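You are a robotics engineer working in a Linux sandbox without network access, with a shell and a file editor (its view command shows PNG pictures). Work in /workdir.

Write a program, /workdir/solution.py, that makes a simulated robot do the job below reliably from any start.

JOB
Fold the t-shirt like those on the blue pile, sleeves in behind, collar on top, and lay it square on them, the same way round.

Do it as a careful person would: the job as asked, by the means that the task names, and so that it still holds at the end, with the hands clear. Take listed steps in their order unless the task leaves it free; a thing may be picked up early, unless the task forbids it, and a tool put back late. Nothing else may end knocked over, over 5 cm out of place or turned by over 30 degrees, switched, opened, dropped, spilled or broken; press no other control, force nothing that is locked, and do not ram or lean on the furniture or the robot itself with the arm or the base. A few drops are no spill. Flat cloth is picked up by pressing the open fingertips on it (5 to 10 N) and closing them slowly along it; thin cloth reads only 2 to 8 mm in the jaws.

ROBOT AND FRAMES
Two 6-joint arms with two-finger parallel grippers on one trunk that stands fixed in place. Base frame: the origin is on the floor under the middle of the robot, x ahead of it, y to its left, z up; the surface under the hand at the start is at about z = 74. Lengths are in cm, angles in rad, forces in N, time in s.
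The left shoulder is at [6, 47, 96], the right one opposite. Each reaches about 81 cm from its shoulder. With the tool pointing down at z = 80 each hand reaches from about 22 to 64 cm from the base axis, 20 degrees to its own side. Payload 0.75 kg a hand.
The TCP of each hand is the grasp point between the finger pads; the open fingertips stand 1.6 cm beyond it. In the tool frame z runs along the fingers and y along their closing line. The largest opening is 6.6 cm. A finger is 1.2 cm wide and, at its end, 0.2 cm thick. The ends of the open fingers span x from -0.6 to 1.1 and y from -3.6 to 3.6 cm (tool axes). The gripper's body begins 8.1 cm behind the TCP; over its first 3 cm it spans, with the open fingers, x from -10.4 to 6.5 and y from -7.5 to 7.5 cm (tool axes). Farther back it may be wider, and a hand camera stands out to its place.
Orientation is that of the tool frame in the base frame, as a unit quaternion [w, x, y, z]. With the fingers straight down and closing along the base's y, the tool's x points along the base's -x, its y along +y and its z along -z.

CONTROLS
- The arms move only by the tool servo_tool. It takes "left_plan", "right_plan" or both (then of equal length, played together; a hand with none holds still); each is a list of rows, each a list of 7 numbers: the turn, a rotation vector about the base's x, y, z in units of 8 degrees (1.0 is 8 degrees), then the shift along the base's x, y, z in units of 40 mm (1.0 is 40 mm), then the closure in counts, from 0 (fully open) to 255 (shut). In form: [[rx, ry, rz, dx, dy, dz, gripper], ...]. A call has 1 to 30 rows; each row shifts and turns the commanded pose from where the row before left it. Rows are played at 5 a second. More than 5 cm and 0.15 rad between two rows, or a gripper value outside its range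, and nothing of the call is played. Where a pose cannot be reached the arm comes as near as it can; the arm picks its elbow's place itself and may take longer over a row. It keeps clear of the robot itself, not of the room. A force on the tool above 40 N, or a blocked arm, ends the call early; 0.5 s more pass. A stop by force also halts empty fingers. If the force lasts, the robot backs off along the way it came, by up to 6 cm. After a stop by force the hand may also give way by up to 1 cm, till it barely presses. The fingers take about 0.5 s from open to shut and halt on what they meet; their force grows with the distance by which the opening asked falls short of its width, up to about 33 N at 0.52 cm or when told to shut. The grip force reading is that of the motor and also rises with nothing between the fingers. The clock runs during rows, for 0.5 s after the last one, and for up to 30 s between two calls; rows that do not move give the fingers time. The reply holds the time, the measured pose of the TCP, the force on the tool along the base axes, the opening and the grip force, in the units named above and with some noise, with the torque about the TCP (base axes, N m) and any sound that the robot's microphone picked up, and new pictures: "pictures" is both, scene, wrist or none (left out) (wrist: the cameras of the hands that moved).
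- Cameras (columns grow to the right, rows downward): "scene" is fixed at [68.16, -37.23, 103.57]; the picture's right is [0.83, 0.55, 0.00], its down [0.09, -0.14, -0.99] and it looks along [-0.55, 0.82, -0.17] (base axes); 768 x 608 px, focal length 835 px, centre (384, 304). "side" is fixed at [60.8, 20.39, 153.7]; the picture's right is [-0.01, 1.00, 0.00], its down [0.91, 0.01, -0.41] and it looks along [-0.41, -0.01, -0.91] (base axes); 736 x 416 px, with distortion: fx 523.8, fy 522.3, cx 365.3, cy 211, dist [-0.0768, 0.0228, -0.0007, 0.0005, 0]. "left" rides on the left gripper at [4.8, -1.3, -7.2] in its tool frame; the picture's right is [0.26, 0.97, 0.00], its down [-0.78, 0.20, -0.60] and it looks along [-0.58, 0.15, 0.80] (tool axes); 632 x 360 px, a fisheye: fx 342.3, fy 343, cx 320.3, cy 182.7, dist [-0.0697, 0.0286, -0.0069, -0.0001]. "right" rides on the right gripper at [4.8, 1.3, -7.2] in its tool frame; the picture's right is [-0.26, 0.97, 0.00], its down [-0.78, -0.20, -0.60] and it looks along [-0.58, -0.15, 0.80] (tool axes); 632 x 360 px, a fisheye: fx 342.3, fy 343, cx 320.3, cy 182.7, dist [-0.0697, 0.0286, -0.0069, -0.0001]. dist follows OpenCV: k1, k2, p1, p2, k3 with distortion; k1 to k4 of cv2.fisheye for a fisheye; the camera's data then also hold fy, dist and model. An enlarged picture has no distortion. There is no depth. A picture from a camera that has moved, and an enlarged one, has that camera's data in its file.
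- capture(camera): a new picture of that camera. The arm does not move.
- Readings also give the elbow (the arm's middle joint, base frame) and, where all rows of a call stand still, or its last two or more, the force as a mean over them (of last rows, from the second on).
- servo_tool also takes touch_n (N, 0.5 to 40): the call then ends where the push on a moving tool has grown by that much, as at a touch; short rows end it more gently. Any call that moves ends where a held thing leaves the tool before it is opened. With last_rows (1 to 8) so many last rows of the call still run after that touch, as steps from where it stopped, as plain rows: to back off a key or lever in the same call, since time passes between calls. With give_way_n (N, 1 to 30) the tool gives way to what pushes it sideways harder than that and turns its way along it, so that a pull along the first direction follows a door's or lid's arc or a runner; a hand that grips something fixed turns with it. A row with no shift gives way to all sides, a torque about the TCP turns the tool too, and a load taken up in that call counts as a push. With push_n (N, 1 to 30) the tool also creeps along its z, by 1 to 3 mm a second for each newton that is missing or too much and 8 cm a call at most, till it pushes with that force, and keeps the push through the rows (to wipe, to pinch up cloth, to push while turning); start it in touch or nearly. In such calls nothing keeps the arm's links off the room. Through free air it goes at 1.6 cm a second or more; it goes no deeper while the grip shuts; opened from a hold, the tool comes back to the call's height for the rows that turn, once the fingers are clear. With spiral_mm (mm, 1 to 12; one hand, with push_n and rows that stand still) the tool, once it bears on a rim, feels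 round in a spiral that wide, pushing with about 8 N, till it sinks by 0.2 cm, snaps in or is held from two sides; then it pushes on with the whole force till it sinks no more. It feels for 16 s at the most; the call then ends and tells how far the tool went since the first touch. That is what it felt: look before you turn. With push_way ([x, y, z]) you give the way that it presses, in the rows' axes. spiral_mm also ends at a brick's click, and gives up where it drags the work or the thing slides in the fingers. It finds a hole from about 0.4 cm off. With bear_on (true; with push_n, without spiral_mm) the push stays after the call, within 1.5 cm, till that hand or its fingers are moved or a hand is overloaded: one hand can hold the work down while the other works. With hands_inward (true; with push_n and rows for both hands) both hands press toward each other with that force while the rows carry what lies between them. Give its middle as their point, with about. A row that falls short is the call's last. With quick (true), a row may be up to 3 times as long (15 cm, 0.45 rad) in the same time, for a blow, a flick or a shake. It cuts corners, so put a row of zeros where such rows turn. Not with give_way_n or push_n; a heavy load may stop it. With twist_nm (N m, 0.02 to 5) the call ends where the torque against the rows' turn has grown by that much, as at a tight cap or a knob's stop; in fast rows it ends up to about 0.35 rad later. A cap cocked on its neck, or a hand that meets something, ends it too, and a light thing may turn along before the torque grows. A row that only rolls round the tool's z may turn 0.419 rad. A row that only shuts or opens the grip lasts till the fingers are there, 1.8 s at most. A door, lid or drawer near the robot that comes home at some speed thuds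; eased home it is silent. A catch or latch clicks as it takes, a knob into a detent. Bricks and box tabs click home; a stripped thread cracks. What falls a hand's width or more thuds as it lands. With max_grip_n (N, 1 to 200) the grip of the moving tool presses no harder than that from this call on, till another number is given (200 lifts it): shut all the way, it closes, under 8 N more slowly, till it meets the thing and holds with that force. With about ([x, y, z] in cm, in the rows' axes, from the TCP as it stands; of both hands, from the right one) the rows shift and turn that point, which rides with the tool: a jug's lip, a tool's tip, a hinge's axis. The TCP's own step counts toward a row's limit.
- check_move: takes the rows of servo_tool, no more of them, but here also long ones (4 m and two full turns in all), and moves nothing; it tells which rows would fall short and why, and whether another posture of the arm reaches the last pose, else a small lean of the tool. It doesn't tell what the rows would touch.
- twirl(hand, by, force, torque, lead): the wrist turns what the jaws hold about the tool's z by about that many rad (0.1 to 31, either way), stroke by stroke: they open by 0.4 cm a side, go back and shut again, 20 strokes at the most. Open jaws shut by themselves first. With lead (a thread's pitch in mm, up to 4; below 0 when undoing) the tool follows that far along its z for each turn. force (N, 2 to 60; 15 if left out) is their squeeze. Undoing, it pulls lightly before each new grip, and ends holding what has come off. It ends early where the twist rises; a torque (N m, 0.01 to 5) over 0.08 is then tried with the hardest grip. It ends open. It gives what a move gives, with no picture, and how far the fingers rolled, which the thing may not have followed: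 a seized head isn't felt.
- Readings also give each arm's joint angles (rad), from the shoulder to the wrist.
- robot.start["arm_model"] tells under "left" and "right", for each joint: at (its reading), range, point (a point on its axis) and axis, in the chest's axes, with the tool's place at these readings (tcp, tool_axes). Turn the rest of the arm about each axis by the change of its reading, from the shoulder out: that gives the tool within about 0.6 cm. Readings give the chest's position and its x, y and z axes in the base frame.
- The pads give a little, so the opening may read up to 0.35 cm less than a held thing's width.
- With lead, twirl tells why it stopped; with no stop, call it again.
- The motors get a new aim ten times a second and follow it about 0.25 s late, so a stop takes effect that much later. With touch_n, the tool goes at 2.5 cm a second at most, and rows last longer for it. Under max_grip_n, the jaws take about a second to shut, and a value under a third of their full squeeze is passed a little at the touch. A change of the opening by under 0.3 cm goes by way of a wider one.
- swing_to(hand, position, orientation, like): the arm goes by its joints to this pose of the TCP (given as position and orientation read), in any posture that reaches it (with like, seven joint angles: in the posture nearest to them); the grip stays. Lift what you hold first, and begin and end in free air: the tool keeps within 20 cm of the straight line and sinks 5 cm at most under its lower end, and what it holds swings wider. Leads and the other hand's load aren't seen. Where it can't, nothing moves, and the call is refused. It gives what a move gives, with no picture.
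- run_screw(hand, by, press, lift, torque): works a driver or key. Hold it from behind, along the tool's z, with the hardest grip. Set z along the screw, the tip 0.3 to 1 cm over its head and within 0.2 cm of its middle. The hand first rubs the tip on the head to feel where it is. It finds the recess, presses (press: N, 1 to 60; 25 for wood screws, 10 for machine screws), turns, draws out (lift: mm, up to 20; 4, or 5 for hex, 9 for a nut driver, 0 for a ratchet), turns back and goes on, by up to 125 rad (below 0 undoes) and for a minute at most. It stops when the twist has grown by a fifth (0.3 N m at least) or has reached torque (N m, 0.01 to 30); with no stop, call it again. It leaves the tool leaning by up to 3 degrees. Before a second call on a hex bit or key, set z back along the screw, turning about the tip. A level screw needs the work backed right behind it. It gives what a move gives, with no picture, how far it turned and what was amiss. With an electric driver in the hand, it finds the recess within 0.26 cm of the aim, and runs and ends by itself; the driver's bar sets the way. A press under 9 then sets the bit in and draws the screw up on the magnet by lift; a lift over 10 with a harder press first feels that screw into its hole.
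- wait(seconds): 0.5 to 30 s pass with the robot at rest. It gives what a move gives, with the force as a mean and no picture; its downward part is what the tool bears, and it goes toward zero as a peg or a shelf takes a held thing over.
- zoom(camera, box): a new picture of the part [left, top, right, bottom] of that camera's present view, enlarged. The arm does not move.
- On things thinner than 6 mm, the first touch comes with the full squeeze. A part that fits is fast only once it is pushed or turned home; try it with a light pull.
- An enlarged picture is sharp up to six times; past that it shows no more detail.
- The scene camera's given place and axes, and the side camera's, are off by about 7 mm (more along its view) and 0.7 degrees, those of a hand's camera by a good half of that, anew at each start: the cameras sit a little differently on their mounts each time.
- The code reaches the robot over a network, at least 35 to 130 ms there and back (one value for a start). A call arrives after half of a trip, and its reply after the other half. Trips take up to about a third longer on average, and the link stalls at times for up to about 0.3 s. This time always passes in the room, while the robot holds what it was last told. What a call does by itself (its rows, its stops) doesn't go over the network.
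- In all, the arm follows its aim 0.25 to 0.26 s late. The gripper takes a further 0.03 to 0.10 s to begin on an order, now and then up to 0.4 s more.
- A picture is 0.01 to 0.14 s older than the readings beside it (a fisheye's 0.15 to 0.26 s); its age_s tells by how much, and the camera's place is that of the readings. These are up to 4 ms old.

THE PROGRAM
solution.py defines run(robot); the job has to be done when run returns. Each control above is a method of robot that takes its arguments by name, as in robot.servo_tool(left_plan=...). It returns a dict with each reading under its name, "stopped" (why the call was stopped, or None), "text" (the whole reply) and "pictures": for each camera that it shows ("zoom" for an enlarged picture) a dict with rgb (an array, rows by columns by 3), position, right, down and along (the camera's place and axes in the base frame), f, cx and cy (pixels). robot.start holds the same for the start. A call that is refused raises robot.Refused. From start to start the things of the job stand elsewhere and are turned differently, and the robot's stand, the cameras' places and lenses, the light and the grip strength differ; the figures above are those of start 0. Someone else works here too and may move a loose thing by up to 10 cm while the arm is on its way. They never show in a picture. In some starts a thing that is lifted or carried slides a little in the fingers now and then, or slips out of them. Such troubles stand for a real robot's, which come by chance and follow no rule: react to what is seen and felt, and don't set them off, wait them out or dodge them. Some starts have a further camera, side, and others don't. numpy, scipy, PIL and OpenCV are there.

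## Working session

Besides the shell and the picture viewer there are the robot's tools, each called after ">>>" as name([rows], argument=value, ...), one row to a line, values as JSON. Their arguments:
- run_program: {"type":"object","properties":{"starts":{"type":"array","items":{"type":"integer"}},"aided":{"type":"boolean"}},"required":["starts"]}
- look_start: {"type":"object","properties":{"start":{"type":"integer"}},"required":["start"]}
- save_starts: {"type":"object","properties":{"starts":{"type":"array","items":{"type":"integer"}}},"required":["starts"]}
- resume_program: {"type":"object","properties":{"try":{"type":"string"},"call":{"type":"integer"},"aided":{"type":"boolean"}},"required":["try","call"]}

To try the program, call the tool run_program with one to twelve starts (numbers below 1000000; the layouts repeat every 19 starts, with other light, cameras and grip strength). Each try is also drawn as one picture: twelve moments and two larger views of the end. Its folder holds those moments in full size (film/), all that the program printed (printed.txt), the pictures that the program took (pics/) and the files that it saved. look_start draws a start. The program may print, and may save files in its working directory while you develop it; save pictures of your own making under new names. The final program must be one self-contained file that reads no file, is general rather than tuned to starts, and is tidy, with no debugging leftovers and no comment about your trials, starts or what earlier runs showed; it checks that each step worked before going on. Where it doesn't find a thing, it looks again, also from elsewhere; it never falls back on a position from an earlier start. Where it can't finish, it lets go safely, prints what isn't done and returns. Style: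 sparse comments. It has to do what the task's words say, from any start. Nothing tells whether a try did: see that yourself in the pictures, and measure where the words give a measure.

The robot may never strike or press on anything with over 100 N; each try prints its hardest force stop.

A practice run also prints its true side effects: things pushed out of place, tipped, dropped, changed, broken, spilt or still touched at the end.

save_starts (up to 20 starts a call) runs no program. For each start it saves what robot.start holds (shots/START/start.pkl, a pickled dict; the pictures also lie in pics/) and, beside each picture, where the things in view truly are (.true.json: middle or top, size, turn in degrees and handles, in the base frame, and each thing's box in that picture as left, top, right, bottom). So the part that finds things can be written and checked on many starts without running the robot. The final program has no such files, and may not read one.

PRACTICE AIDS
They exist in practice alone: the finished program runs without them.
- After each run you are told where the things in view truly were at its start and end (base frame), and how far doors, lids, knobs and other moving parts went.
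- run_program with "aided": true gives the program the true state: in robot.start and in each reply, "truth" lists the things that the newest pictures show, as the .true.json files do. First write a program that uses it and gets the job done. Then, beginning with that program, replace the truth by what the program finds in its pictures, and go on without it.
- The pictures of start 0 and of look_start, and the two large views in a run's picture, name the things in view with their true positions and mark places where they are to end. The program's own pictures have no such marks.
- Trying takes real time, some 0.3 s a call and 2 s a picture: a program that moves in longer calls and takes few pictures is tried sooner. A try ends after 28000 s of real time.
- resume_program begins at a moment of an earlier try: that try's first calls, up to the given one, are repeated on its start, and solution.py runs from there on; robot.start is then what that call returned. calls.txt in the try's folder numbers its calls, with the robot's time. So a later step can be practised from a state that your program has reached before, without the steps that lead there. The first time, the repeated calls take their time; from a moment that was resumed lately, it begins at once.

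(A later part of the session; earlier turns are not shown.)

View /workdir/pics/o.png

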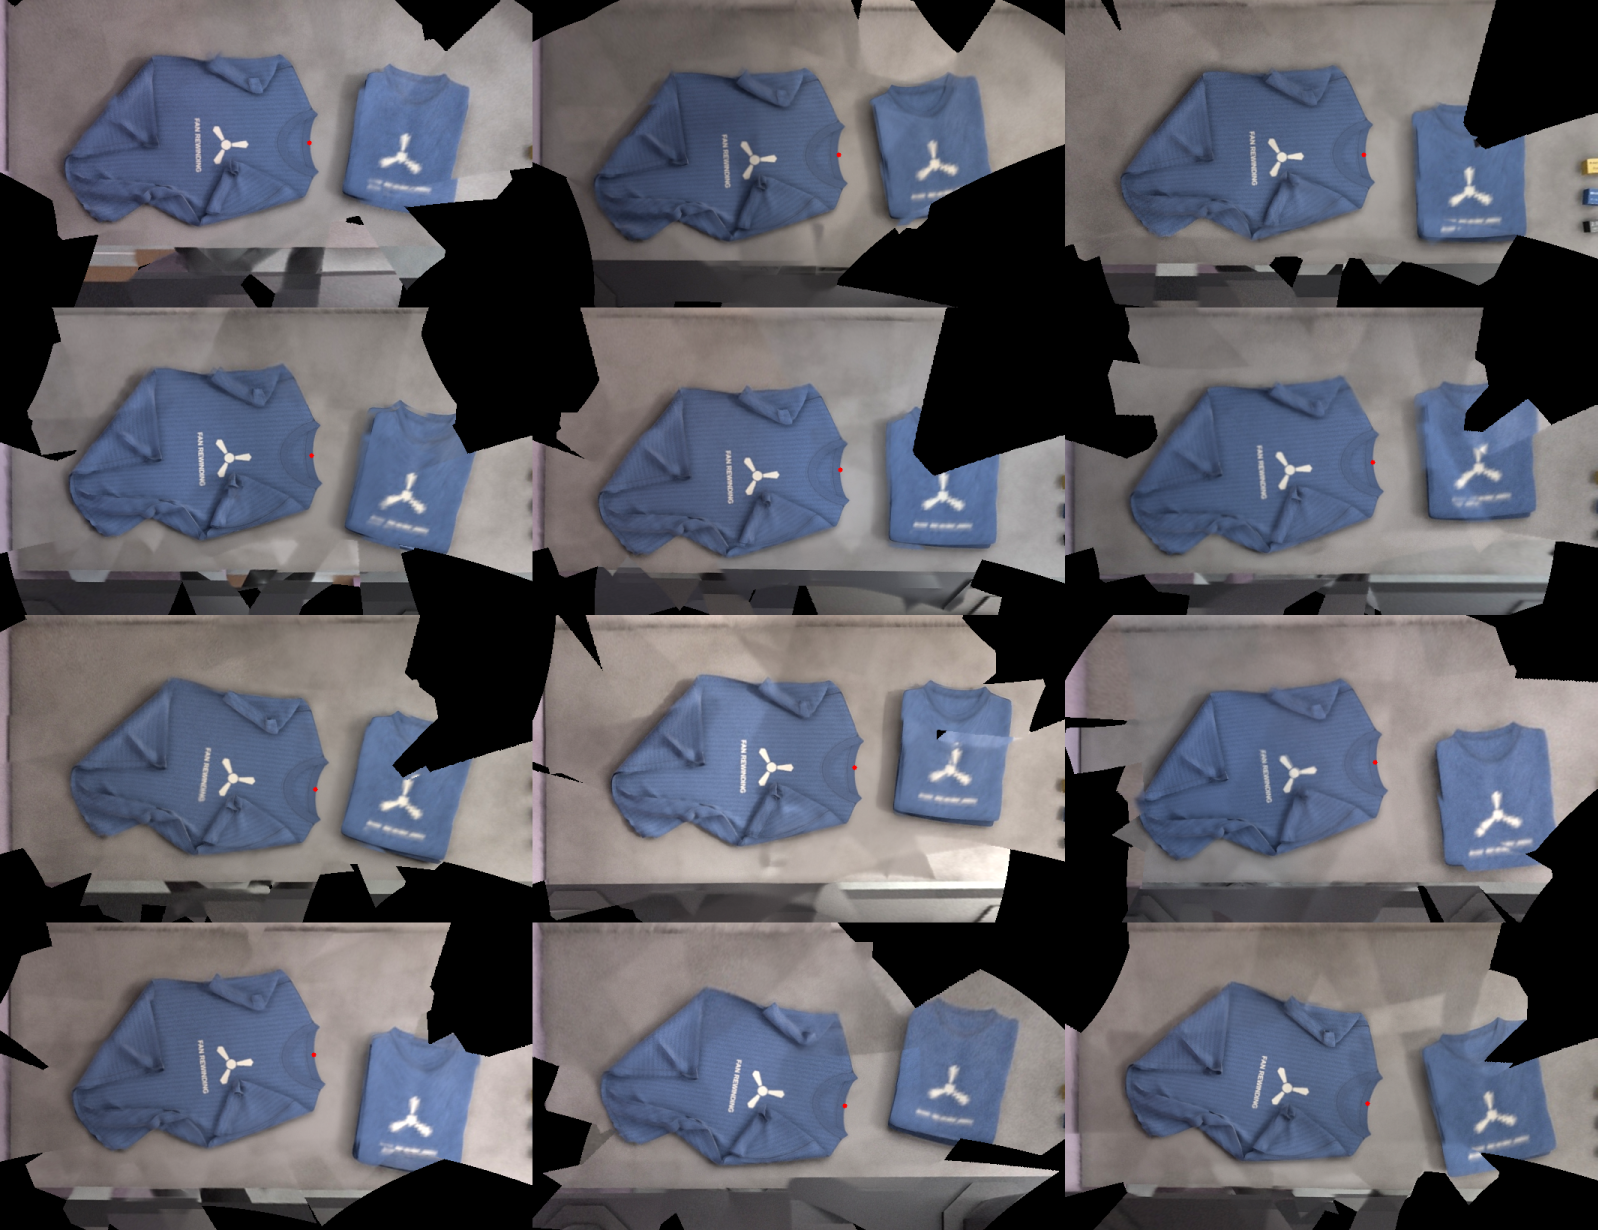

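```bash
cd /workdir; ls -la . src dev runs | head -120; cat src/a_core.py
```

```text
.:
total 40
drwxr-xr-x  8 agent agent 4096 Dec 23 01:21 .
drwxr-xr-x 22 root  root  4096 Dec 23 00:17 ..
drwxr-xr-x  2 agent agent 4096 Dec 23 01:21 dev
drwxr-xr-x  2 agent agent 4096 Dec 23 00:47 pics
drwxr-xr-x 19 agent agent 4096 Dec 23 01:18 runs
drwxr-xr-x 21 agent agent 4096 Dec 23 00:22 shots
-rw-r--r--  1 agent agent 7363 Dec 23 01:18 solution.py
drwxr-xr-x  2 agent agent 4096 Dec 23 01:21 src
drwxr-xr-x  3 agent agent 4096 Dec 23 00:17 start0

dev:
total 84
drwxr-xr-x 2 agent agent 4096 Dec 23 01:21 .
drwxr-xr-x 8 agent agent 4096 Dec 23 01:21 ..
-rw-r--r-- 1 agent agent 1563 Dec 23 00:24 cam.py
-rw-r--r-- 1 agent agent 1698 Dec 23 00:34 canon.py
-rw-r--r-- 1 agent agent 1479 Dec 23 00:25 e1.py
-rw-r--r-- 1 agent agent 2078 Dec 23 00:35 e2.py
-rw-r--r-- 1 agent agent 7193 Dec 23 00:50 e3.py
-rw-r--r-- 1 agent agent 1070 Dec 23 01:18 e4.py
-rw-r--r-- 1 agent agent 1383 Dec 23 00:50 fake.py
-rw-r--r-- 1 agent agent 4100 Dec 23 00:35 lib0.py
-rw-r--r-- 1 agent agent 5369 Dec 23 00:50 lib1.py
-rw-r--r-- 1 agent agent  489 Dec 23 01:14 logs.py
-rw-r--r-- 1 agent agent 3544 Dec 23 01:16 pnp.py
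-rw-r--r-- 1 agent agent  795 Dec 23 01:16 pnp2.py
-rw-r--r-- 1 agent agent 2330 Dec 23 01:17 pnp3.py
-rw-r--r-- 1 agent agent   97 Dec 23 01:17 pnp4.py
-rw-r--r-- 1 agent agent  931 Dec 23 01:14 sheet.py
-rw-r--r-- 1 agent agent 1551 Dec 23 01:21 tcal.py

runs:
total 76
drwxr-xr-x 19 agent agent 4096 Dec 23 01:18 .
drwxr-xr-x  8 agent agent 4096 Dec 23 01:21 ..
drwxr-xr-x  3 agent agent 4096 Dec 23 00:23 002_start1
drwxr-xr-x  4 agent agent 4096 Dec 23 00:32 003_start16
drwxr-xr-x  4 agent agent 4096 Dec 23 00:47 004_start18
drwxr-xr-x  4 agent agent 4096 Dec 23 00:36 004_start7
drwxr-xr-x  4 agent agent 4096 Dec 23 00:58 005_start1
drwxr-xr-x  4 agent agent 4096 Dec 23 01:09 005_start13
drwxr-xr-x  4 agent agent 4096 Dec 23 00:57 005_start15
drwxr-xr-x  4 agent agent 4096 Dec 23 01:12 005_start16
drwxr-xr-x  4 agent agent 4096 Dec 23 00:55 005_start17
drwxr-xr-x  4 agent agent 4096 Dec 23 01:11 005_start18
drwxr-xr-x  4 agent agent 4096 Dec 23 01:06 005_start2
drwxr-xr-x  4 agent agent 4096 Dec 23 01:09 005_start3
drwxr-xr-x  4 agent agent 4096 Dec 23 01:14 005_start5
drwxr-xr-x  4 agent agent 4096 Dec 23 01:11 005_start6
drwxr-xr-x  4 agent agent 4096 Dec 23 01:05 005_start7
drwxr-xr-x  4 agent agent 4096 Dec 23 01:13 005_start8
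drwxr-xr-x  4 agent agent 4096 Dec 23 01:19 006_start1

src:
total 28
drwxr-xr-x 2 agent agent  4096 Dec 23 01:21 .
drwxr-xr-x 8 agent agent  4096 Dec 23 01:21 ..
-rw-r--r-- 1 agent agent  7955 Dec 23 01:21 a_core.py
-rw-r--r-- 1 agent agent 11816 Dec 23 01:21 b_eye.py
"""Fold the t-shirt and lay it on the blue pile.

Points on the table are complex numbers x + iy in cm; angles are in degrees.
A pose is [x, y, z of the fingertips, yaw, lean x, lean y, opening].
"""
import itertools

import cv2
import numpy as np
from scipy import ndimage
from scipy.spatial.transform import Rotation as Rot

HANDS = ("left", "right")
TABLE = 74.0
OPEN = 6.6
TIP = 1.6
DOWN = Rot.from_matrix(np.diag([-1.0, 1.0, -1.0]))
UP = np.array([0.0, 0.0, 1.0])


class Trouble(Exception):
    pass


def way(angle):
    return np.exp(1j * np.radians(angle))


def angle(c):
    return np.degrees(np.angle(c))


def unit(c):
    return c / abs(c)


def dot(a, b):
    return (a * np.conj(b)).real


def flat(p):
    return complex(p[0], p[1])


def pose(at, height, yaw, lean=0j, opening=0.0):
    return np.array([at.real, at.imag, TABLE + height, yaw, lean.real, lean.imag, opening])


def shifted(q, by=0j, up=0.0, opening=None):
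    q = q + [by.real, by.imag, up, 0, 0, 0, 0]
    if opening is not None:
        q[6] = opening
    return q


def attitude(q):
    lean = Rot.from_rotvec(np.stack([q[..., 5], -q[..., 4], 0 * q[..., 4]], -1), degrees=True)
    return lean * Rot.from_rotvec(q[..., 3:4] * UP, degrees=True) * DOWN


def pose_of(tip, turn, yaw_near, opening):
    z = turn.apply(UP)
    lean = unit(flat(z) + 1e-9) * np.degrees(np.arccos(np.clip(-z[2], -1, 1)))
    q = pose(flat(tip), tip[2] - TABLE, yaw_near, lean, opening)
    q[3] -= (attitude(q).inv() * turn).as_rotvec(degrees=True)[2]
    return q


class Arm:
    """Geometry of one arm, and the fitted difference between its readings and its true pose."""

    SPREAD = np.repeat([2.5, 0.3, 0.25, 0.4, 0.35], [6, 6, 3, 3, 3])

    def __init__(self, start, hand):
        model = start["arm_model"][hand]
        points = np.array(model["point"])
        self.shoulder = points[1] + start["chest position"]
        self.foot = flat(self.shoulder)
        self.upper = np.linalg.norm(points[3] - points[1])
        self.fore = np.linalg.norm(points[5] - points[3])
        self.hand = np.linalg.norm(model["tcp"] - points[5]) + TIP
        self.errors = np.zeros(len(self.SPREAD))

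    def links(self, q):
        tool = attitude(q).as_matrix()
        wrist = q[:3] - self.hand * tool[:, 2]
        d = wrist - self.shoulder
        span = np.linalg.norm(d)
        bend = (self.upper ** 2 + span ** 2 - self.fore ** 2) / (2 * self.upper * span)
        stoop = np.arctan2(abs(flat(d)), d[2]) - np.arccos(min(bend, 1.0))
        out = unit(flat(d)) * np.sin(stoop)
        elbow = self.shoulder + self.upper * np.array([out.real, out.imag, np.cos(stoop)])
        fore = (wrist - elbow) / np.linalg.norm(wrist - elbow)
        across = np.array([-d[1], d[0], 0]) / abs(flat(d))
        hinge = np.cross(fore, tool[:, 2])
        axes = np.array([UP, across, across, fore, hinge / np.linalg.norm(hinge), tool[:, 2]])
        return elbow, wrist, axes, tool

    def reaches(self, q):
        elbow, wrist, axes, tool = self.links(q)
        return (np.linalg.norm(wrist - self.shoulder) < self.upper + self.fore - 0.9
                and elbow[2] > self.shoulder[2] + 5.2
                and -0.5 < axes[3] @ axes[5] < 0.975
                and axes[4] @ axes[1] > 0.2
                and axes[4] @ tool[:, 1] > -0.985)

    def leaning(self, at, height, yaw, opening=0.0, toward=None, least=0.0):
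        """The most upright pose that reaches the point."""
        toward = unit(at - self.foot) if toward is None else toward
        for lean in np.arange(least, 100, 3.0):
            q = pose(at, height, yaw, toward * lean, opening)
            if self.reaches(q):
                return q
        raise Trouble("a place that is needed lies out of reach")

    def error_basis(self, q):
        """Maps the error terms to a turn (degrees) about the fingertips and a shift (cm)."""
        elbow, wrist, axes, tool = self.links(q)
        pivots = np.array([self.shoulder, self.shoulder, elbow, wrist, wrist, wrist])
        basis = np.zeros((6, len(self.SPREAD)))
        basis[:3, :6] = basis[:3, 6:12] = axes.T
        basis[3:, 6:12] = np.radians(np.cross(axes, q[:3] - pivots)).T
        basis[3:, 12:15] = np.eye(3)
        basis[:3, 15:18] = basis[3:, 18:] = tool
        return basis

    def aimed(self, q):
        """What to ask for so that the fingers truly get to q."""
        error = self.error_basis(q)[:, :15] @ self.errors[:15]
        return pose_of(q[:3] - error[3:], Rot.from_rotvec(-error[:3], degrees=True) * attitude(q), q[3], q[6])


class Rig:
    """Moves the hands through absolute poses."""

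    def __init__(self, robot):
        self.robot = robot
        self.reply = robot.start
        self.arm = {h: Arm(robot.start, h) for h in HANDS}
        self.goal = {h: np.zeros(7) for h in HANDS}
        self.goal = {h: self.read(h) for h in HANDS}
        for q in self.goal.values():
            q[3:6] *= np.abs(q[3:6]).max() > 3

    def read(self, hand):
        w, *xyz = self.reply[hand + "_orientation"]
        turn = Rot.from_quat([*xyz, w])
        tip = self.reply[hand + "_position"] + turn.apply(TIP * UP)
        return pose_of(tip, turn, self.goal[hand][3], self.reply[hand + "_opening"])

    def force(self, hand):
        return np.array(self.reply.get(hand + "_mean force") or self.reply[hand + "_contact_force"])

    @staticmethod
    def rows(track):
        turns = attitude(track)
        return np.c_[(turns[1:] * turns[:-1].inv()).as_rotvec(degrees=True) / 8,
                     np.diff(track[:, :3] - turns.apply(TIP * UP), axis=0) / 4,
                     np.clip(255 * (1 - track[1:, 6] / OPEN), 0, 255)]

    def tracks(self, paths, step, twist, least, hold):
        tracks = {h: self.goal[h][None] for h in paths}
        for stops in zip(*(np.atleast_2d(p) for p in paths.values())):
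            count = least
            while True:
                legs = {h: np.linspace(tracks[h][-1], q, count + 1) for h, q in zip(paths, stops)}
                rows = np.vstack([self.rows(leg) for leg in legs.values()])
                excess = max(np.linalg.norm(rows[:, :3], axis=1).max() * 8 / twist,
                             np.linalg.norm(rows[:, 3:6], axis=1).max() * 4 / step)
                if excess <= 1:
                    break
                count = max(count + 1, int(count * excess))
            tracks = {h: np.vstack([tracks[h], legs[h][1:]]) for h in paths}
        return {h: np.vstack([t] + [t[-1]] * hold) for h, t in tracks.items()}

    def move(self, paths, step=4.5, least=1, hold=0, **options):
        """Plays the paths together; False if the robot ended the move early."""
        if step > 5:
            options["quick"] = True
        tracks = self.tracks(paths, step, 18 if step > 5 else 8.4, least, hold)
        for first in range(0, len(next(iter(tracks.values()))) - 1, 30):
            parts = {h: t[first:first + 31] for h, t in tracks.items()}
            self.reply = self.robot.servo_tool(**{h + "_plan": self.rows(t).tolist() for h, t in parts.items()},
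                                               **options)
            if self.reply["stopped"] or "out of reach" in self.reply["text"]:
                for h, t in parts.items():
                    self.resume_from(h, t)
                return False
            self.goal.update({h: t[-1] for h, t in parts.items()})
        return True

    def resume_from(self, hand, track):
        fine = np.vstack([np.linspace(a, b, 8) for a, b in zip(track, track[1:])])
        now = self.read(hand)
        gap = np.linalg.norm(fine[:, :3] - now[:3], axis=1) + 15 * (attitude(fine) * attitude(now).inv()).magnitude()
        self.goal[hand] = fine[gap.argmin()]
        if gap.min() > 1.8:
            self.goal[hand][:6] = self.read(hand)[:6]

    def go(self, paths, **options):
        if not self.move(paths, **options):
            raise Trouble("a move was cut short: " + (self.reply["stopped"] or "out of reach"))
```

```bash
cd /workdir; cat src/b_eye.py; cat dev/tcal.py; cat dev/lib1.py; cat dev/logs.py; cat dev/sheet.py; cat dev/fake.py
```

```text
class Grid:
    """A top view of the table."""

    def __init__(self, low=8 - 76j, high=90 + 66j, scale=5):
        self.low, self.scale = low, scale
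        self.cells = np.add.outer(np.arange(low.real, high.real, 1 / scale), 1j * np.arange(low.imag, high.imag, 1 / scale))

    def place(self, pixels):
        pixels = np.reshape(pixels, (-1, 2))
        return self.low + (pixels[:, 1] + 1j * pixels[:, 0]) / self.scale

    def value(self, image, at):
        at = (np.asarray(at) - self.low) * self.scale
        return image[np.clip(np.rint(at.real).astype(int), 0, image.shape[0] - 1),
                     np.clip(np.rint(at.imag).astype(int), 0, image.shape[1] - 1)]


GRID = Grid()


def disc(size):
    return cv2.getStructuringElement(cv2.MORPH_ELLIPSE, (size, size))


class View:
    """One picture of a hand's fisheye camera, taken with open fingers."""

    FINGERS = ([(-20, 238), (205, 138), (236, 165), (212, 370), (-20, 370)],
               [(422, 84), (660, 108), (660, 370), (508, 370), (422, 135)])

    def __init__(self, picture, hand, arms, poses):
        self.picture, self.hand, self.arm = picture, hand, arms[hand]
        self.tip = poses[hand][:3]
        self.basis = self.arm.error_basis(poses[hand])
        self.own_error = np.zeros(6)
        self.settle()
        self.clear = np.ones(picture["rgb"].shape[:2], np.uint8)
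        for finger in self.FINGERS:
            finger = np.array(finger)
            if hand == "left":
                finger[:, 0] = 2 * picture["cx"] - finger[:, 0]
            cv2.fillPoly(self.clear, [finger], 0)
        other = HANDS[hand == "left"]
        elbow, wrist, _, tool = arms[other].links(poses[other])
        balls = [(p, 6) for p in np.linspace(elbow, wrist, 8)]
        balls += [(poses[other][:3] + tool @ p, r) for p, r in
                  (((0, 0, -4), 6), ((0, 0, -11), 9), ((0, 0, -17), 7), ((-9, 0, -14), 6))]
        for centre, radius in balls:
            u, v = self.pixels(centre)
            size = picture["f"] * radius / np.linalg.norm(centre - self.place)
            cv2.circle(self.clear, (int(u), int(v)), int(1.15 * size), 0, -1)
        self.clear = cv2.erode(self.clear, disc(19))

    def settle(self):
        error = self.basis @ self.arm.errors + self.own_error
        turn = Rot.from_rotvec(error[:3], degrees=True)
        self.axes = turn.apply([self.picture[k] for k in ("right", "down", "along")])
        self.place = self.tip + turn.apply(self.picture["position"] - self.tip) + error[3:]

    def bent(self, theta):
        k, t2 = self.picture["dist"].tolist(), theta * theta
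        return theta * (1 + t2 * (k[0] + t2 * (k[1] + t2 * (k[2] + t2 * k[3]))))

    def pixels(self, points):
        p = self.picture
        x, y, z = np.moveaxis(((points - self.place) @ self.axes.T).astype(np.float32), -1, 0)
        r = np.sqrt(x * x + y * y) + 1e-6
        theta = np.arctan2(r, z)
        gain = self.bent(theta) / r
        return np.where(theta < 1.1, p["f"] * x * gain + p["cx"] - 0.5, -5000), p["fy"] * y * gain + p["cy"] - 0.5

    def from_above(self, height):
        """The picture laid on the level plane at that height, and where it is of use."""
        u, v = self.pixels(np.dstack([GRID.cells.real, GRID.cells.imag, np.full(GRID.cells.shape, TABLE + height)]))
        u, v = u.astype(np.float32), v.astype(np.float32)
        steep = np.abs(GRID.cells - flat(self.place)) < 1.6 * (self.place[2] - TABLE - height)
        return (cv2.remap(self.picture["rgb"], u, v, cv2.INTER_CUBIC, borderMode=cv2.BORDER_REPLICATE),
                (cv2.remap(self.clear, u, v, cv2.INTER_NEAREST) > 0) & steep)

    def rays(self, at, height):
        return (np.c_[at.real, at.imag, np.full(len(at), TABLE + height)] - self.place) @ self.axes.T

    def hits(self, rays, height):
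        """Where the rays meet the plane, their slope, and how that changes with the view's six errors."""
        d = rays @ self.axes
        slope = d[:, :2] / d[:, 2:]
        points = self.place + d / d[:, 2:] * (TABLE + height - self.place[2])[:, None]
        motion = np.concatenate([np.radians(np.cross(np.eye(3), (points - self.tip)[:, None])),
                                 np.broadcast_to(np.eye(3), (len(d), 3, 3))], 1)
        change = motion[:, :, :2] - motion[:, :, 2:] * slope[:, None]
        return points[:, :2], slope, change.transpose(0, 2, 1)


def blueness(rgb):
    rgb = cv2.GaussianBlur(rgb.astype(np.float32), (0, 0), 0.8)
    return (rgb[..., 2] - rgb[..., 0]) / (rgb[..., 2] + rgb[..., 0] + 8)


BLUE = 0.14


def texture(rgb, seen):
    grey = np.log(rgb.astype(np.float32).mean(-1) + 5)
    both = np.dstack([grey, blueness(rgb)]) * seen[..., None]
    weight = seen.astype(np.float32)

    def smooth(sigma):
        return cv2.GaussianBlur(both, (0, 0), sigma) / (cv2.GaussianBlur(weight, (0, 0), sigma)[..., None] + 1e-4)

    return (smooth(0.8) - smooth(5)) * weight[..., None]


def near_cloth(rgb, seen, margin):
    cloth = cv2.morphologyEx(((blueness(rgb) > BLUE) & seen).astype(np.uint8), cv2.MORPH_OPEN, disc(5))
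    return cv2.dilate(cloth, np.ones((13, 13))) & cv2.erode(seen.astype(np.uint8), np.ones((margin, margin)), borderValue=0)


def rough_matches(views):
    """Pairs of views with the table points that look alike in both, however far off the views are."""
    sift = cv2.SIFT_create(400, contrastThreshold=0.012)
    found = []
    for view in views:
        rgb, seen = view.from_above(0.4)
        keys, marks = sift.detectAndCompute(np.ascontiguousarray(rgb[..., 0]), near_cloth(rgb, seen, 9))
        found.append((GRID.place([k.pt for k in keys]), way(np.array([k.angle for k in keys])), marks))
    for (i, (a, turn_a, marks_a)), (j, (b, turn_b, marks_b)) in itertools.combinations(enumerate(found), 2):
        if min(len(a), len(b)) < 5:
            continue
        cost = (marks_a ** 2).sum(1)[:, None] + (marks_b ** 2).sum(1) - 2 * marks_a @ marks_b.T
        cost[(np.abs(a[:, None] - b) > 18) | (dot(turn_a[:, None], turn_b) < 0.85)] = 3e5
        two = np.partition(cost, 1, axis=1)
        good = (two[:, 0] < 0.6 * two[:, 1]) & (two[:, 0] < 9e4)
        a, b = a[good], b[cost.argmin(1)[good]]
        agree = (np.abs((a - b)[:, None] - (a - b)) < 0.5 + 0.25 * np.abs(a[:, None] - a)).sum(1)
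        good = (agree >= 5) & (agree > 0.6 * len(a))
        if good.sum() >= 4:
            yield i, j, a[good], b[good]


def fine_matches(views, half=11, search=9):
    found = []
    for view in views:
        rgb, seen = view.from_above(0.4)
        image, usable = texture(rgb, seen), near_cloth(rgb, seen, 2 * half + 3)
        edge = half + search + 1
        usable[:edge] = usable[-edge:] = usable[:, :edge] = usable[:, -edge:] = 0
        corners = cv2.goodFeaturesToTrack(image[..., 0] - image[..., 1], 70, 0.004, 12, mask=usable, blockSize=9)
        found.append((image, usable, [] if corners is None else corners.reshape(-1, 2).astype(int)))
    for (i, (first, _, corners)), (j, (second, usable, _)) in itertools.combinations(enumerate(found), 2):
        pairs = []
        for u, v in corners:
            if not usable[v, u]:
                continue
            wide = half + search
            score = cv2.matchTemplate(second[v - wide:v + wide + 1, u - wide:u + wide + 1],
                                      first[v - half:v + half + 1, u - half:u + half + 1], cv2.TM_CCOEFF_NORMED)
            _, best, _, (x, y) = cv2.minMaxLoc(score)
            if best < 0.75 or min(x, y) == 0 or max(x, y) == 2 * search:
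                continue
            s = score[y - 1:y + 2, x - 1:x + 2]
            mixed = (s[0, 2] + s[2, 0] - s[0, 0] - s[2, 2]) / 4
            curve = np.array([[2 * best - s[1, 0] - s[1, 2], mixed], [mixed, 2 * best - s[0, 1] - s[2, 1]]])
            if np.linalg.eigvalsh(curve)[0] > 0.015:
                peak = np.linalg.solve(curve, [(s[1, 2] - s[1, 0]) / 2, (s[2, 1] - s[0, 1]) / 2])
                pairs.append([(u, v), peak + (u + x - search, v + y - search)])
        if len(pairs) >= 3:
            pairs = np.array(pairs)
            yield i, j, GRID.place(pairs[:, 0]), GRID.place(pairs[:, 1])


def adjust(views, matches, heights, fit_arms):
    """Robust least squares on the arms' and the views' errors, so that matched rays meet."""
    count = len(Arm.SPREAD)
    spread = np.r_[Arm.SPREAD, Arm.SPREAD, np.tile(np.repeat([0.25, 0.12], 3), len(views))]
    x = np.concatenate([next(v.arm.errors for v in views if v.hand == h) if fit_arms else np.zeros(count) for h in HANDS]
                       + [v.own_error for v in views])
    lifts = []
    for n, view in enumerate(views):
        lift = np.zeros((6, len(x)))
        lift[:, 2 * count + 6 * n:][:, :6] = np.eye(6)
        lift[:, count * HANDS.index(view.hand):][:, :count] = view.basis * fit_arms
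        lifts.append(lift)
    pairs = [(i, j, views[i].rays(a, 0.4), views[j].rays(b, 0.4), *heights((a + b) / 2)) for i, j, a, b in matches]
    miss = np.array([np.inf])
    for noise in (3, 1.5, 0.7, 0.35, 0.2, 0.12, 0.1, 0.1):
        normal, slope, misses = np.diag(spread ** -2.0), x / spread ** 2, []
        for i, j, rays_a, rays_b, height, doubt in pairs:
            (a, slant_a, move_a), (b, slant_b, move_b) = views[i].hits(rays_a, height), views[j].hits(rays_b, height)
            parallax = (slant_a - slant_b) * doubt[:, None]
            weight = np.linalg.inv(noise ** 2 * np.eye(2) + parallax[:, :, None] * parallax[:, None])
            size = np.einsum("ni,nij,nj->n", a - b, weight, a - b)
            weight /= (1 + size / 2)[:, None, None]
            move, lift = np.concatenate([move_a, -move_b], 2), np.vstack([lifts[i], lifts[j]])
            weighted = (weight @ move).reshape(-1, 12)
            normal += lift.T @ (weighted.T @ move.reshape(-1, 12)) @ lift
            slope += lift.T @ (weighted.T @ (a - b).ravel())
            misses.append(np.sqrt(size) * noise)
        x = x - np.linalg.solve(normal, slope)
        for n, view in enumerate(views):
            if fit_arms:
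                view.arm.errors = x[count * HANDS.index(view.hand):][:count]
            view.own_error = x[2 * count + 6 * n:][:6]
            view.settle()
        miss = np.concatenate(misses + [[np.inf]])
    return int((miss < 0.2).sum())


class Map:
    """The views merged into one top view."""

    def __init__(self, views, height=0.5):
        total, weights = 0, 1e-20
        for view in views:
            rgb, seen = view.from_above(height)
            slant = np.abs(GRID.cells - flat(view.place)) / (view.place[2] - TABLE)
            inside = np.minimum(cv2.distanceTransform(seen.astype(np.uint8), cv2.DIST_L2, 3) / 12, 1)
            weight = (inside ** 3 / (1 + slant ** 2) ** 10).astype(np.float32)
            total, weights = total + rgb * weight[..., None], weights + weight
        self.rgb = total / weights[..., None]
        self.seen = weights > 1e-15
        self.blue = cv2.morphologyEx((blueness(self.rgb) > BLUE).astype(np.uint8), cv2.MORPH_OPEN, disc(3))

    def blobs(self):
        labels, _ = ndimage.label(ndimage.binary_fill_holes(self.blue))
        areas = np.bincount(labels.ravel())[1:] / GRID.scale ** 2
        return [labels == n + 1 for n in np.argsort(-areas) if areas[n] > 300]


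def calibrate(views):
    def anywhere(at):
        return np.full(len(at), 0.4), np.full(len(at), 1.5)

    adjust(views, rough_matches(views), anywhere, True)
    top = Map(views)
    blobs = top.blobs()
    if not blobs:
        return 0
    shirt = cv2.dilate(blobs[0].astype(np.uint8), disc(15))
    printed = cv2.dilate((blobs[0] & (top.blue == 0)).astype(np.uint8), disc(9))

    def heights(at):
        return np.full(len(at), 0.35), np.where(GRID.value(printed, at), 0.2, np.where(GRID.value(shirt, at), 1.0, 30))

    return adjust(views, fine_matches(views), heights, True)
import sys,time,pickle,json; sys.path.insert(0,'dev')
from logs import load
exec(open('src/a_core.py').read()+open('src/b_eye.py').read())
from lib0 import shirt_frame
np.set_printoptions(precision=1,suppress=True,linewidth=200)
class R: pass
def mkviews(es,rig):
    V=[]
    for e in es:
        rig.reply=e['read']; V.append(View(e['pic'],e['cam'],rig.arm,{h:rig.read(h) for h in HANDS}))
    return V
def show(m): return np.ascontiguousarray(np.clip(m.rgb[::-1,::-1,::-1]*1.25,0,255).astype(np.uint8))
def px(c): c=(c-GRID.low)*GRID.scale; return (int(GRID.cells.shape[1]-1-c.imag),int(GRID.cells.shape[0]-1-c.real))
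if __name__=='__main__':
  ims=[]
  for s in [1, 2, 18, 8, 13, 16, 5, 6, 15, 3, 7, 17]:
    r=R(); r.start=pickle.load(open(f'shots/{s}/start.pkl','rb')); rig=Rig(r)
    o,d=shirt_frame(json.load(open(f'shots/{s}/pics/000_side.true.json'))['things'])
    t=time.time()
    V=mkviews([e for e in load(f'5_{s}') if e['tag'] in('tour0','tour2','tour4','tour6','tour10','home') and e['cam']!='side'],rig)
    t=time.time(); n=calibrate(V); t=time.time()-t
    m=Map(V); b=m.blobs()[0]; w=b&(m.blue==0); L,k=ndimage.label(w); c=GRID.cells[L==np.bincount(L.ravel())[1:].argmax()+1].mean()
    print(s,n,'%.1fs'%t,np.round((c-o)/d,2),rig.arm['left'].errors[:6],rig.arm['right'].errors[:6],np.std([v.own_error for v in V],0)*10)
    im=show(m); cv2.circle(im,px(o),3,(0,0,255),-1); ims.append(im)
  cv2.imwrite('pics/o.png',cv2.resize(np.vstack([np.hstack(ims[i:i+3]) for i in(0,3,6,9)]),None,fx=.75,fy=.75,interpolation=cv2.INTER_AREA))
import pickle, time
import numpy as np, cv2
from scipy.spatial.transform import Rotation as Rot
HANDS=('left','right')
SH={'left':6+47j,'right':6-47j}
DOWN=Rot.from_matrix(np.diag([-1.,1,-1]))
TZ=74.0
def say(*a):
    with open('out.txt','a') as f: print(*a,file=f)
def quat(q): return Rot.from_quat([q[1],q[2],q[3],q[0]])
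def E(d): return np.exp(1j*np.radians(d))
def deg(c): return np.degrees(np.angle(c))
def unit(c): return c/abs(c)
def pose(c,h,yaw,lean,op): return np.array([c.real,c.imag,TZ+h,yaw,complex(lean).real,complex(lean).imag,op])
def turn(q): return Rot.from_rotvec([q[5],-q[4],0],degrees=True)*Rot.from_euler('z',q[3],degrees=True)*DOWN
def reaches(h,q,lim=59.5):
    d=q[:3]-21.6*turn(q).apply([0,0,1])-[6,SH[h].imag,96]; D=np.linalg.norm(d)
    if D>lim: return False
    return np.arctan2(np.hypot(d[0],d[1]),d[2])-np.arccos((30.58**2+D*D-900)/(2*30.58*D))<1.40
def auto(h,c,z,yaw,op,way=None,lo=0):
    way=unit(c-SH[h]) if way is None else way
    for t in np.arange(lo,101,2.):
        q=pose(c,z,yaw,way*t,op)
        if reaches(h,q): return q
    say('UNREACHABLE',h,np.round(c,1),z,yaw)
    return pose(c,z,yaw,way*min(90,55+z),op)
def shift(q,c=0,z=0,op=None):
    q=q+[complex(c).real,complex(c).imag,z,0,0,0,0]
    if op is not None: q[6]=op
    return q
REF=np.array([0.3+40.7j,-18.5+56.5j,-5+20.4j,14.6+11.9j,0,0.5+30j])
def shirt_frame(truth):
    t=[t for t in truth if 'work' in t['name']][0]
    q=np.array([c[:2] for c in t['own_corners']]+[t['neck'][:2],t['centre'][:2]])@[1,1j]
    r=np.sum((q-q.mean())*np.conj(REF-REF.mean())); r/=abs(r)
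    return q.mean()-r*REF.mean(),r
NECKS=np.array([42.9-10.5j,51.8-16.8j,48.6-15.9j,54.6-17.9j,40.9-12.8j,43.3-18.3j,49.1-20j,41-17.5j,50.3-17.4j,42.7-13.8j,43.9-19.3j,42.2-16.3j,41.3-16j,46.6-16.3j,45-15.7j,50.6-16.9j,48.5-16.4j,41.5-15j,48.5-14j])
class Rig:
    def __init__(s,robot):
        s.r=robot; s.last=robot.start; s.log=[]; s.n=0; s.T=None; s.pile=None
        s.q={h:s.read(h) for h in HANDS}
        s.t0=time.time(); say('wall',s.t0%10000); s.note(robot.start,'start')
    def read(s,h):
        o=s.last; R=quat(o[h+'_orientation']); z=R.apply([0,0,1]); p=np.array(o[h+'_position'])+1.6*z
        lean=unit(complex(z[0],z[1])+1e-9)*np.degrees(np.arccos(np.clip(-z[2],-1,1)))
        q=pose(complex(p[0],p[1]),p[2]-TZ,0,lean,o[h+'_opening'])
        q[3]=-(turn(q).inv()*R).as_rotvec(degrees=True)[2]
        az=deg(complex(p[0],p[1])-SH[h]); q[3]=(q[3]-az+180)%360-180+az
        if o[h+'_grasp_force']>15: q[6]=0
        return q
    def call(s,tag,**kw):
        o=s.last=s.r.servo_tool(**kw); s.n+=1
        for h in HANDS:
            if h+'_plan' in kw:
                q=s.read(h); e=np.degrees((turn(q)*turn(s.q[h]).inv()).magnitude())
                say(f"{s.n} {tag} t={o['clock']:.1f}/{time.time()-s.t0:.0f} {h[0]} p={np.round(q[:3],1)} ln={np.hypot(*q[4:6]):.0f} err={np.round(q[:3]-s.q[h][:3],1)} rot={e:.0f} F={np.round(o[h+'_contact_force'])} op={o[h+'_opening']} {(o['stopped'] or '')[:100]}")
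        if o['stopped']:
            for h in HANDS:
                if h+'_plan' in kw: s.q[h][:6]=s.read(h)[:6]
        return o
    def move(s,tag='',step=4.5,hold=0,least=None,**goals):
        kw={k:goals.pop(k) for k in list(goals) if k not in HANDS}
        goals={h:(g if isinstance(g,list) else [g]) for h,g in goals.items()}
        rows={h:[] for h in goals}
        for i in range(len(next(iter(goals.values())))):
            n=least[i] if least else 1
            while True:
                part={}
                for h in goals:
                    Q=np.linspace(s.q[h],goals[h][i],n+1)
                    R=Rot.from_rotvec(np.c_[Q[:,5],-Q[:,4],Q[:,0]*0],degrees=True)*Rot.from_euler('z',Q[:,3:4],degrees=True)*DOWN
                    part[h]=np.c_[(R[1:]*R[:-1].inv()).as_rotvec(degrees=True)/8,np.diff(Q[:,:3]-R.apply([0,0,1.6]),axis=0)/4,np.clip(255*(1-Q[1:,6]/6.6),0,255)]
                w=max(max(np.linalg.norm(a[:,:3],axis=1).max()*8/(16 if kw.get('quick') else 8.4),np.linalg.norm(a[:,3:6],axis=1).max()*4/step) for a in part.values())
                if w<=1: break
                n=max(n+1,int(n*w))
            for h in goals: rows[h]+=part[h].tolist(); s.q[h]=np.array(goals[h][i],float)
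        for h in rows: rows[h]+=[[0,0,0,0,0,0,rows[h][-1][6]]]*hold
        for a in range(0,len(next(iter(rows.values()))),30):
            if s.call(tag,**{h+'_plan':rows[h][a:a+30] for h in rows},**kw)['stopped']: break
        return s.last
    def note(s,o,tag):
        for t in o.get('truth') or []:
            if 'work' in t['name']:
                if s.T is None or t['own_corners']!=s.T['own_corners']: say('  T',tag,'own',t['own_corners'],'neck',t['neck'],'top',t['top_z'],t['lies_open'],'corners',t['corners'])
                s.T=t
            elif t['centre'][2]>76:
                if s.pile is None or t['centre']!=s.pile['centre']: say('  P',tag,t['centre'],t['yaw'])
                s.pile=t
    def snap(s,tag,*cams):
        for c in cams:
            try: o=s.r.capture(camera=c)
            except s.r.Refused: continue
            s.n+=1; s.note(o,tag); p=dict(o['pictures'][c]); p['jpg']=cv2.imencode('.jpg',p.pop('rgb')[:,:,::-1],[1,96])[1]
            with open('log.pkl','ab') as f: pickle.dump(dict(tag=tag,cam=c,pic=p,truth=o.get('truth'),read={k:v for k,v in s.last.items() if k not in('pictures','text')}),f)
import pickle,cv2,numpy as np
def load(run):
    a,b=run.split('_',1); out=[]
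    import glob
    d=glob.glob('/workdir/runs/%03d_*start%s'%(int(a),b))+glob.glob('/workdir/runs/%03d_*start%s_*'%(int(a),b))
    with open(d[0]+'/log.pkl','rb') as f:
        while True:
            try: e=pickle.load(f)
            except EOFError: break
            if 'pic' in e: e['pic']['rgb']=np.ascontiguousarray(cv2.imdecode(e['pic'].pop('jpg'),1)[:,:,::-1])
            out.append(e)
    return out
import sys,cv2,numpy as np
sys.path.insert(0,'dev')
from logs import load
# usage: runs(comma) tag:cam,... cols width out
cols=int(sys.argv[3]); w=int(sys.argv[4]); ims=[]
for run in sys.argv[1].split(','):
    L=load(run)
    for tc in sys.argv[2].split(','):
        t,c=tc.split(':'); es=[e for e in L if e['cam']==c and t in(e['tag'],'*')]
        for e in es or [None]:
            if e is None: ims.append(np.zeros((int(w*.6),w,3),np.uint8)); continue
            im=e['pic']['rgb'][:,:,::-1]
            if e['cam'] in('left','right'): im=im[::-1,::-1]
            im=cv2.resize(np.clip(im*1.25,0,255).astype(np.uint8),(w,int(w*.6)),interpolation=cv2.INTER_AREA)
            cv2.putText(im,run+' '+e['tag'],(4,14),0,.5,(0,255,255),1); ims.append(im)
while len(ims)%cols: ims.append(ims[0]*0)
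cv2.imwrite(sys.argv[5] if len(sys.argv)>5 else 'pics/o.png',np.vstack([np.hstack(ims[i:i+cols]) for i in range(0,len(ims),cols)]))
import pickle,json,numpy as np,sys,os,time
from scipy.spatial.transform import Rotation as Rot
class Fake:
    class Refused(Exception): pass
    def __init__(s,k):
        s.start=pickle.load(open(f'/workdir/shots/{k}/start.pkl','rb'))
        s.start['truth']=json.load(open(f'/workdir/shots/{k}/pics/000_side.true.json'))['things']+[dict(name='folded',centre=[48,-43,76.9],yaw=-90)]
        s.o=dict(s.start)
    def servo_tool(s,**kw):
        o=dict(s.o)
        for h in('left','right'):
            for r in kw.get(h+'_plan',[]):
                k=3 if kw.get('quick') else 1
                assert np.linalg.norm(r[:3])*8<8.59*k and np.linalg.norm(r[3:6])*4<=5*k and 0<=r[6]<=255
                o[h+'_position']=list(np.array(o[h+'_position'])+np.array(r[3:6])*4)
                q=o[h+'_orientation']; q=(Rot.from_rotvec(np.array(r[:3])*8,degrees=True)*Rot.from_quat(list(q[1:])+[q[0]])).as_quat(); o[h+'_orientation']=[q[3],*q[:3]]
                o[h+'_opening']=max(.33,6.6*(1-r[6]/255)); n=len(kw[h+'_plan'])
        o['clock']+=n*.2+.6; s.o=o; return o
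    def capture(s,camera): return s.o
if __name__=='__main__':
    sys.path.insert(0,'/workdir'); os.makedirs('/tmp/f',exist_ok=True); os.chdir('/tmp/f'); os.system('rm -f *')
    import solution
    for k in sys.argv[1:]:
        t=time.time(); f=Fake(int(k)); solution.run(f); print(k,f.o['clock'],time.time()-t)
```

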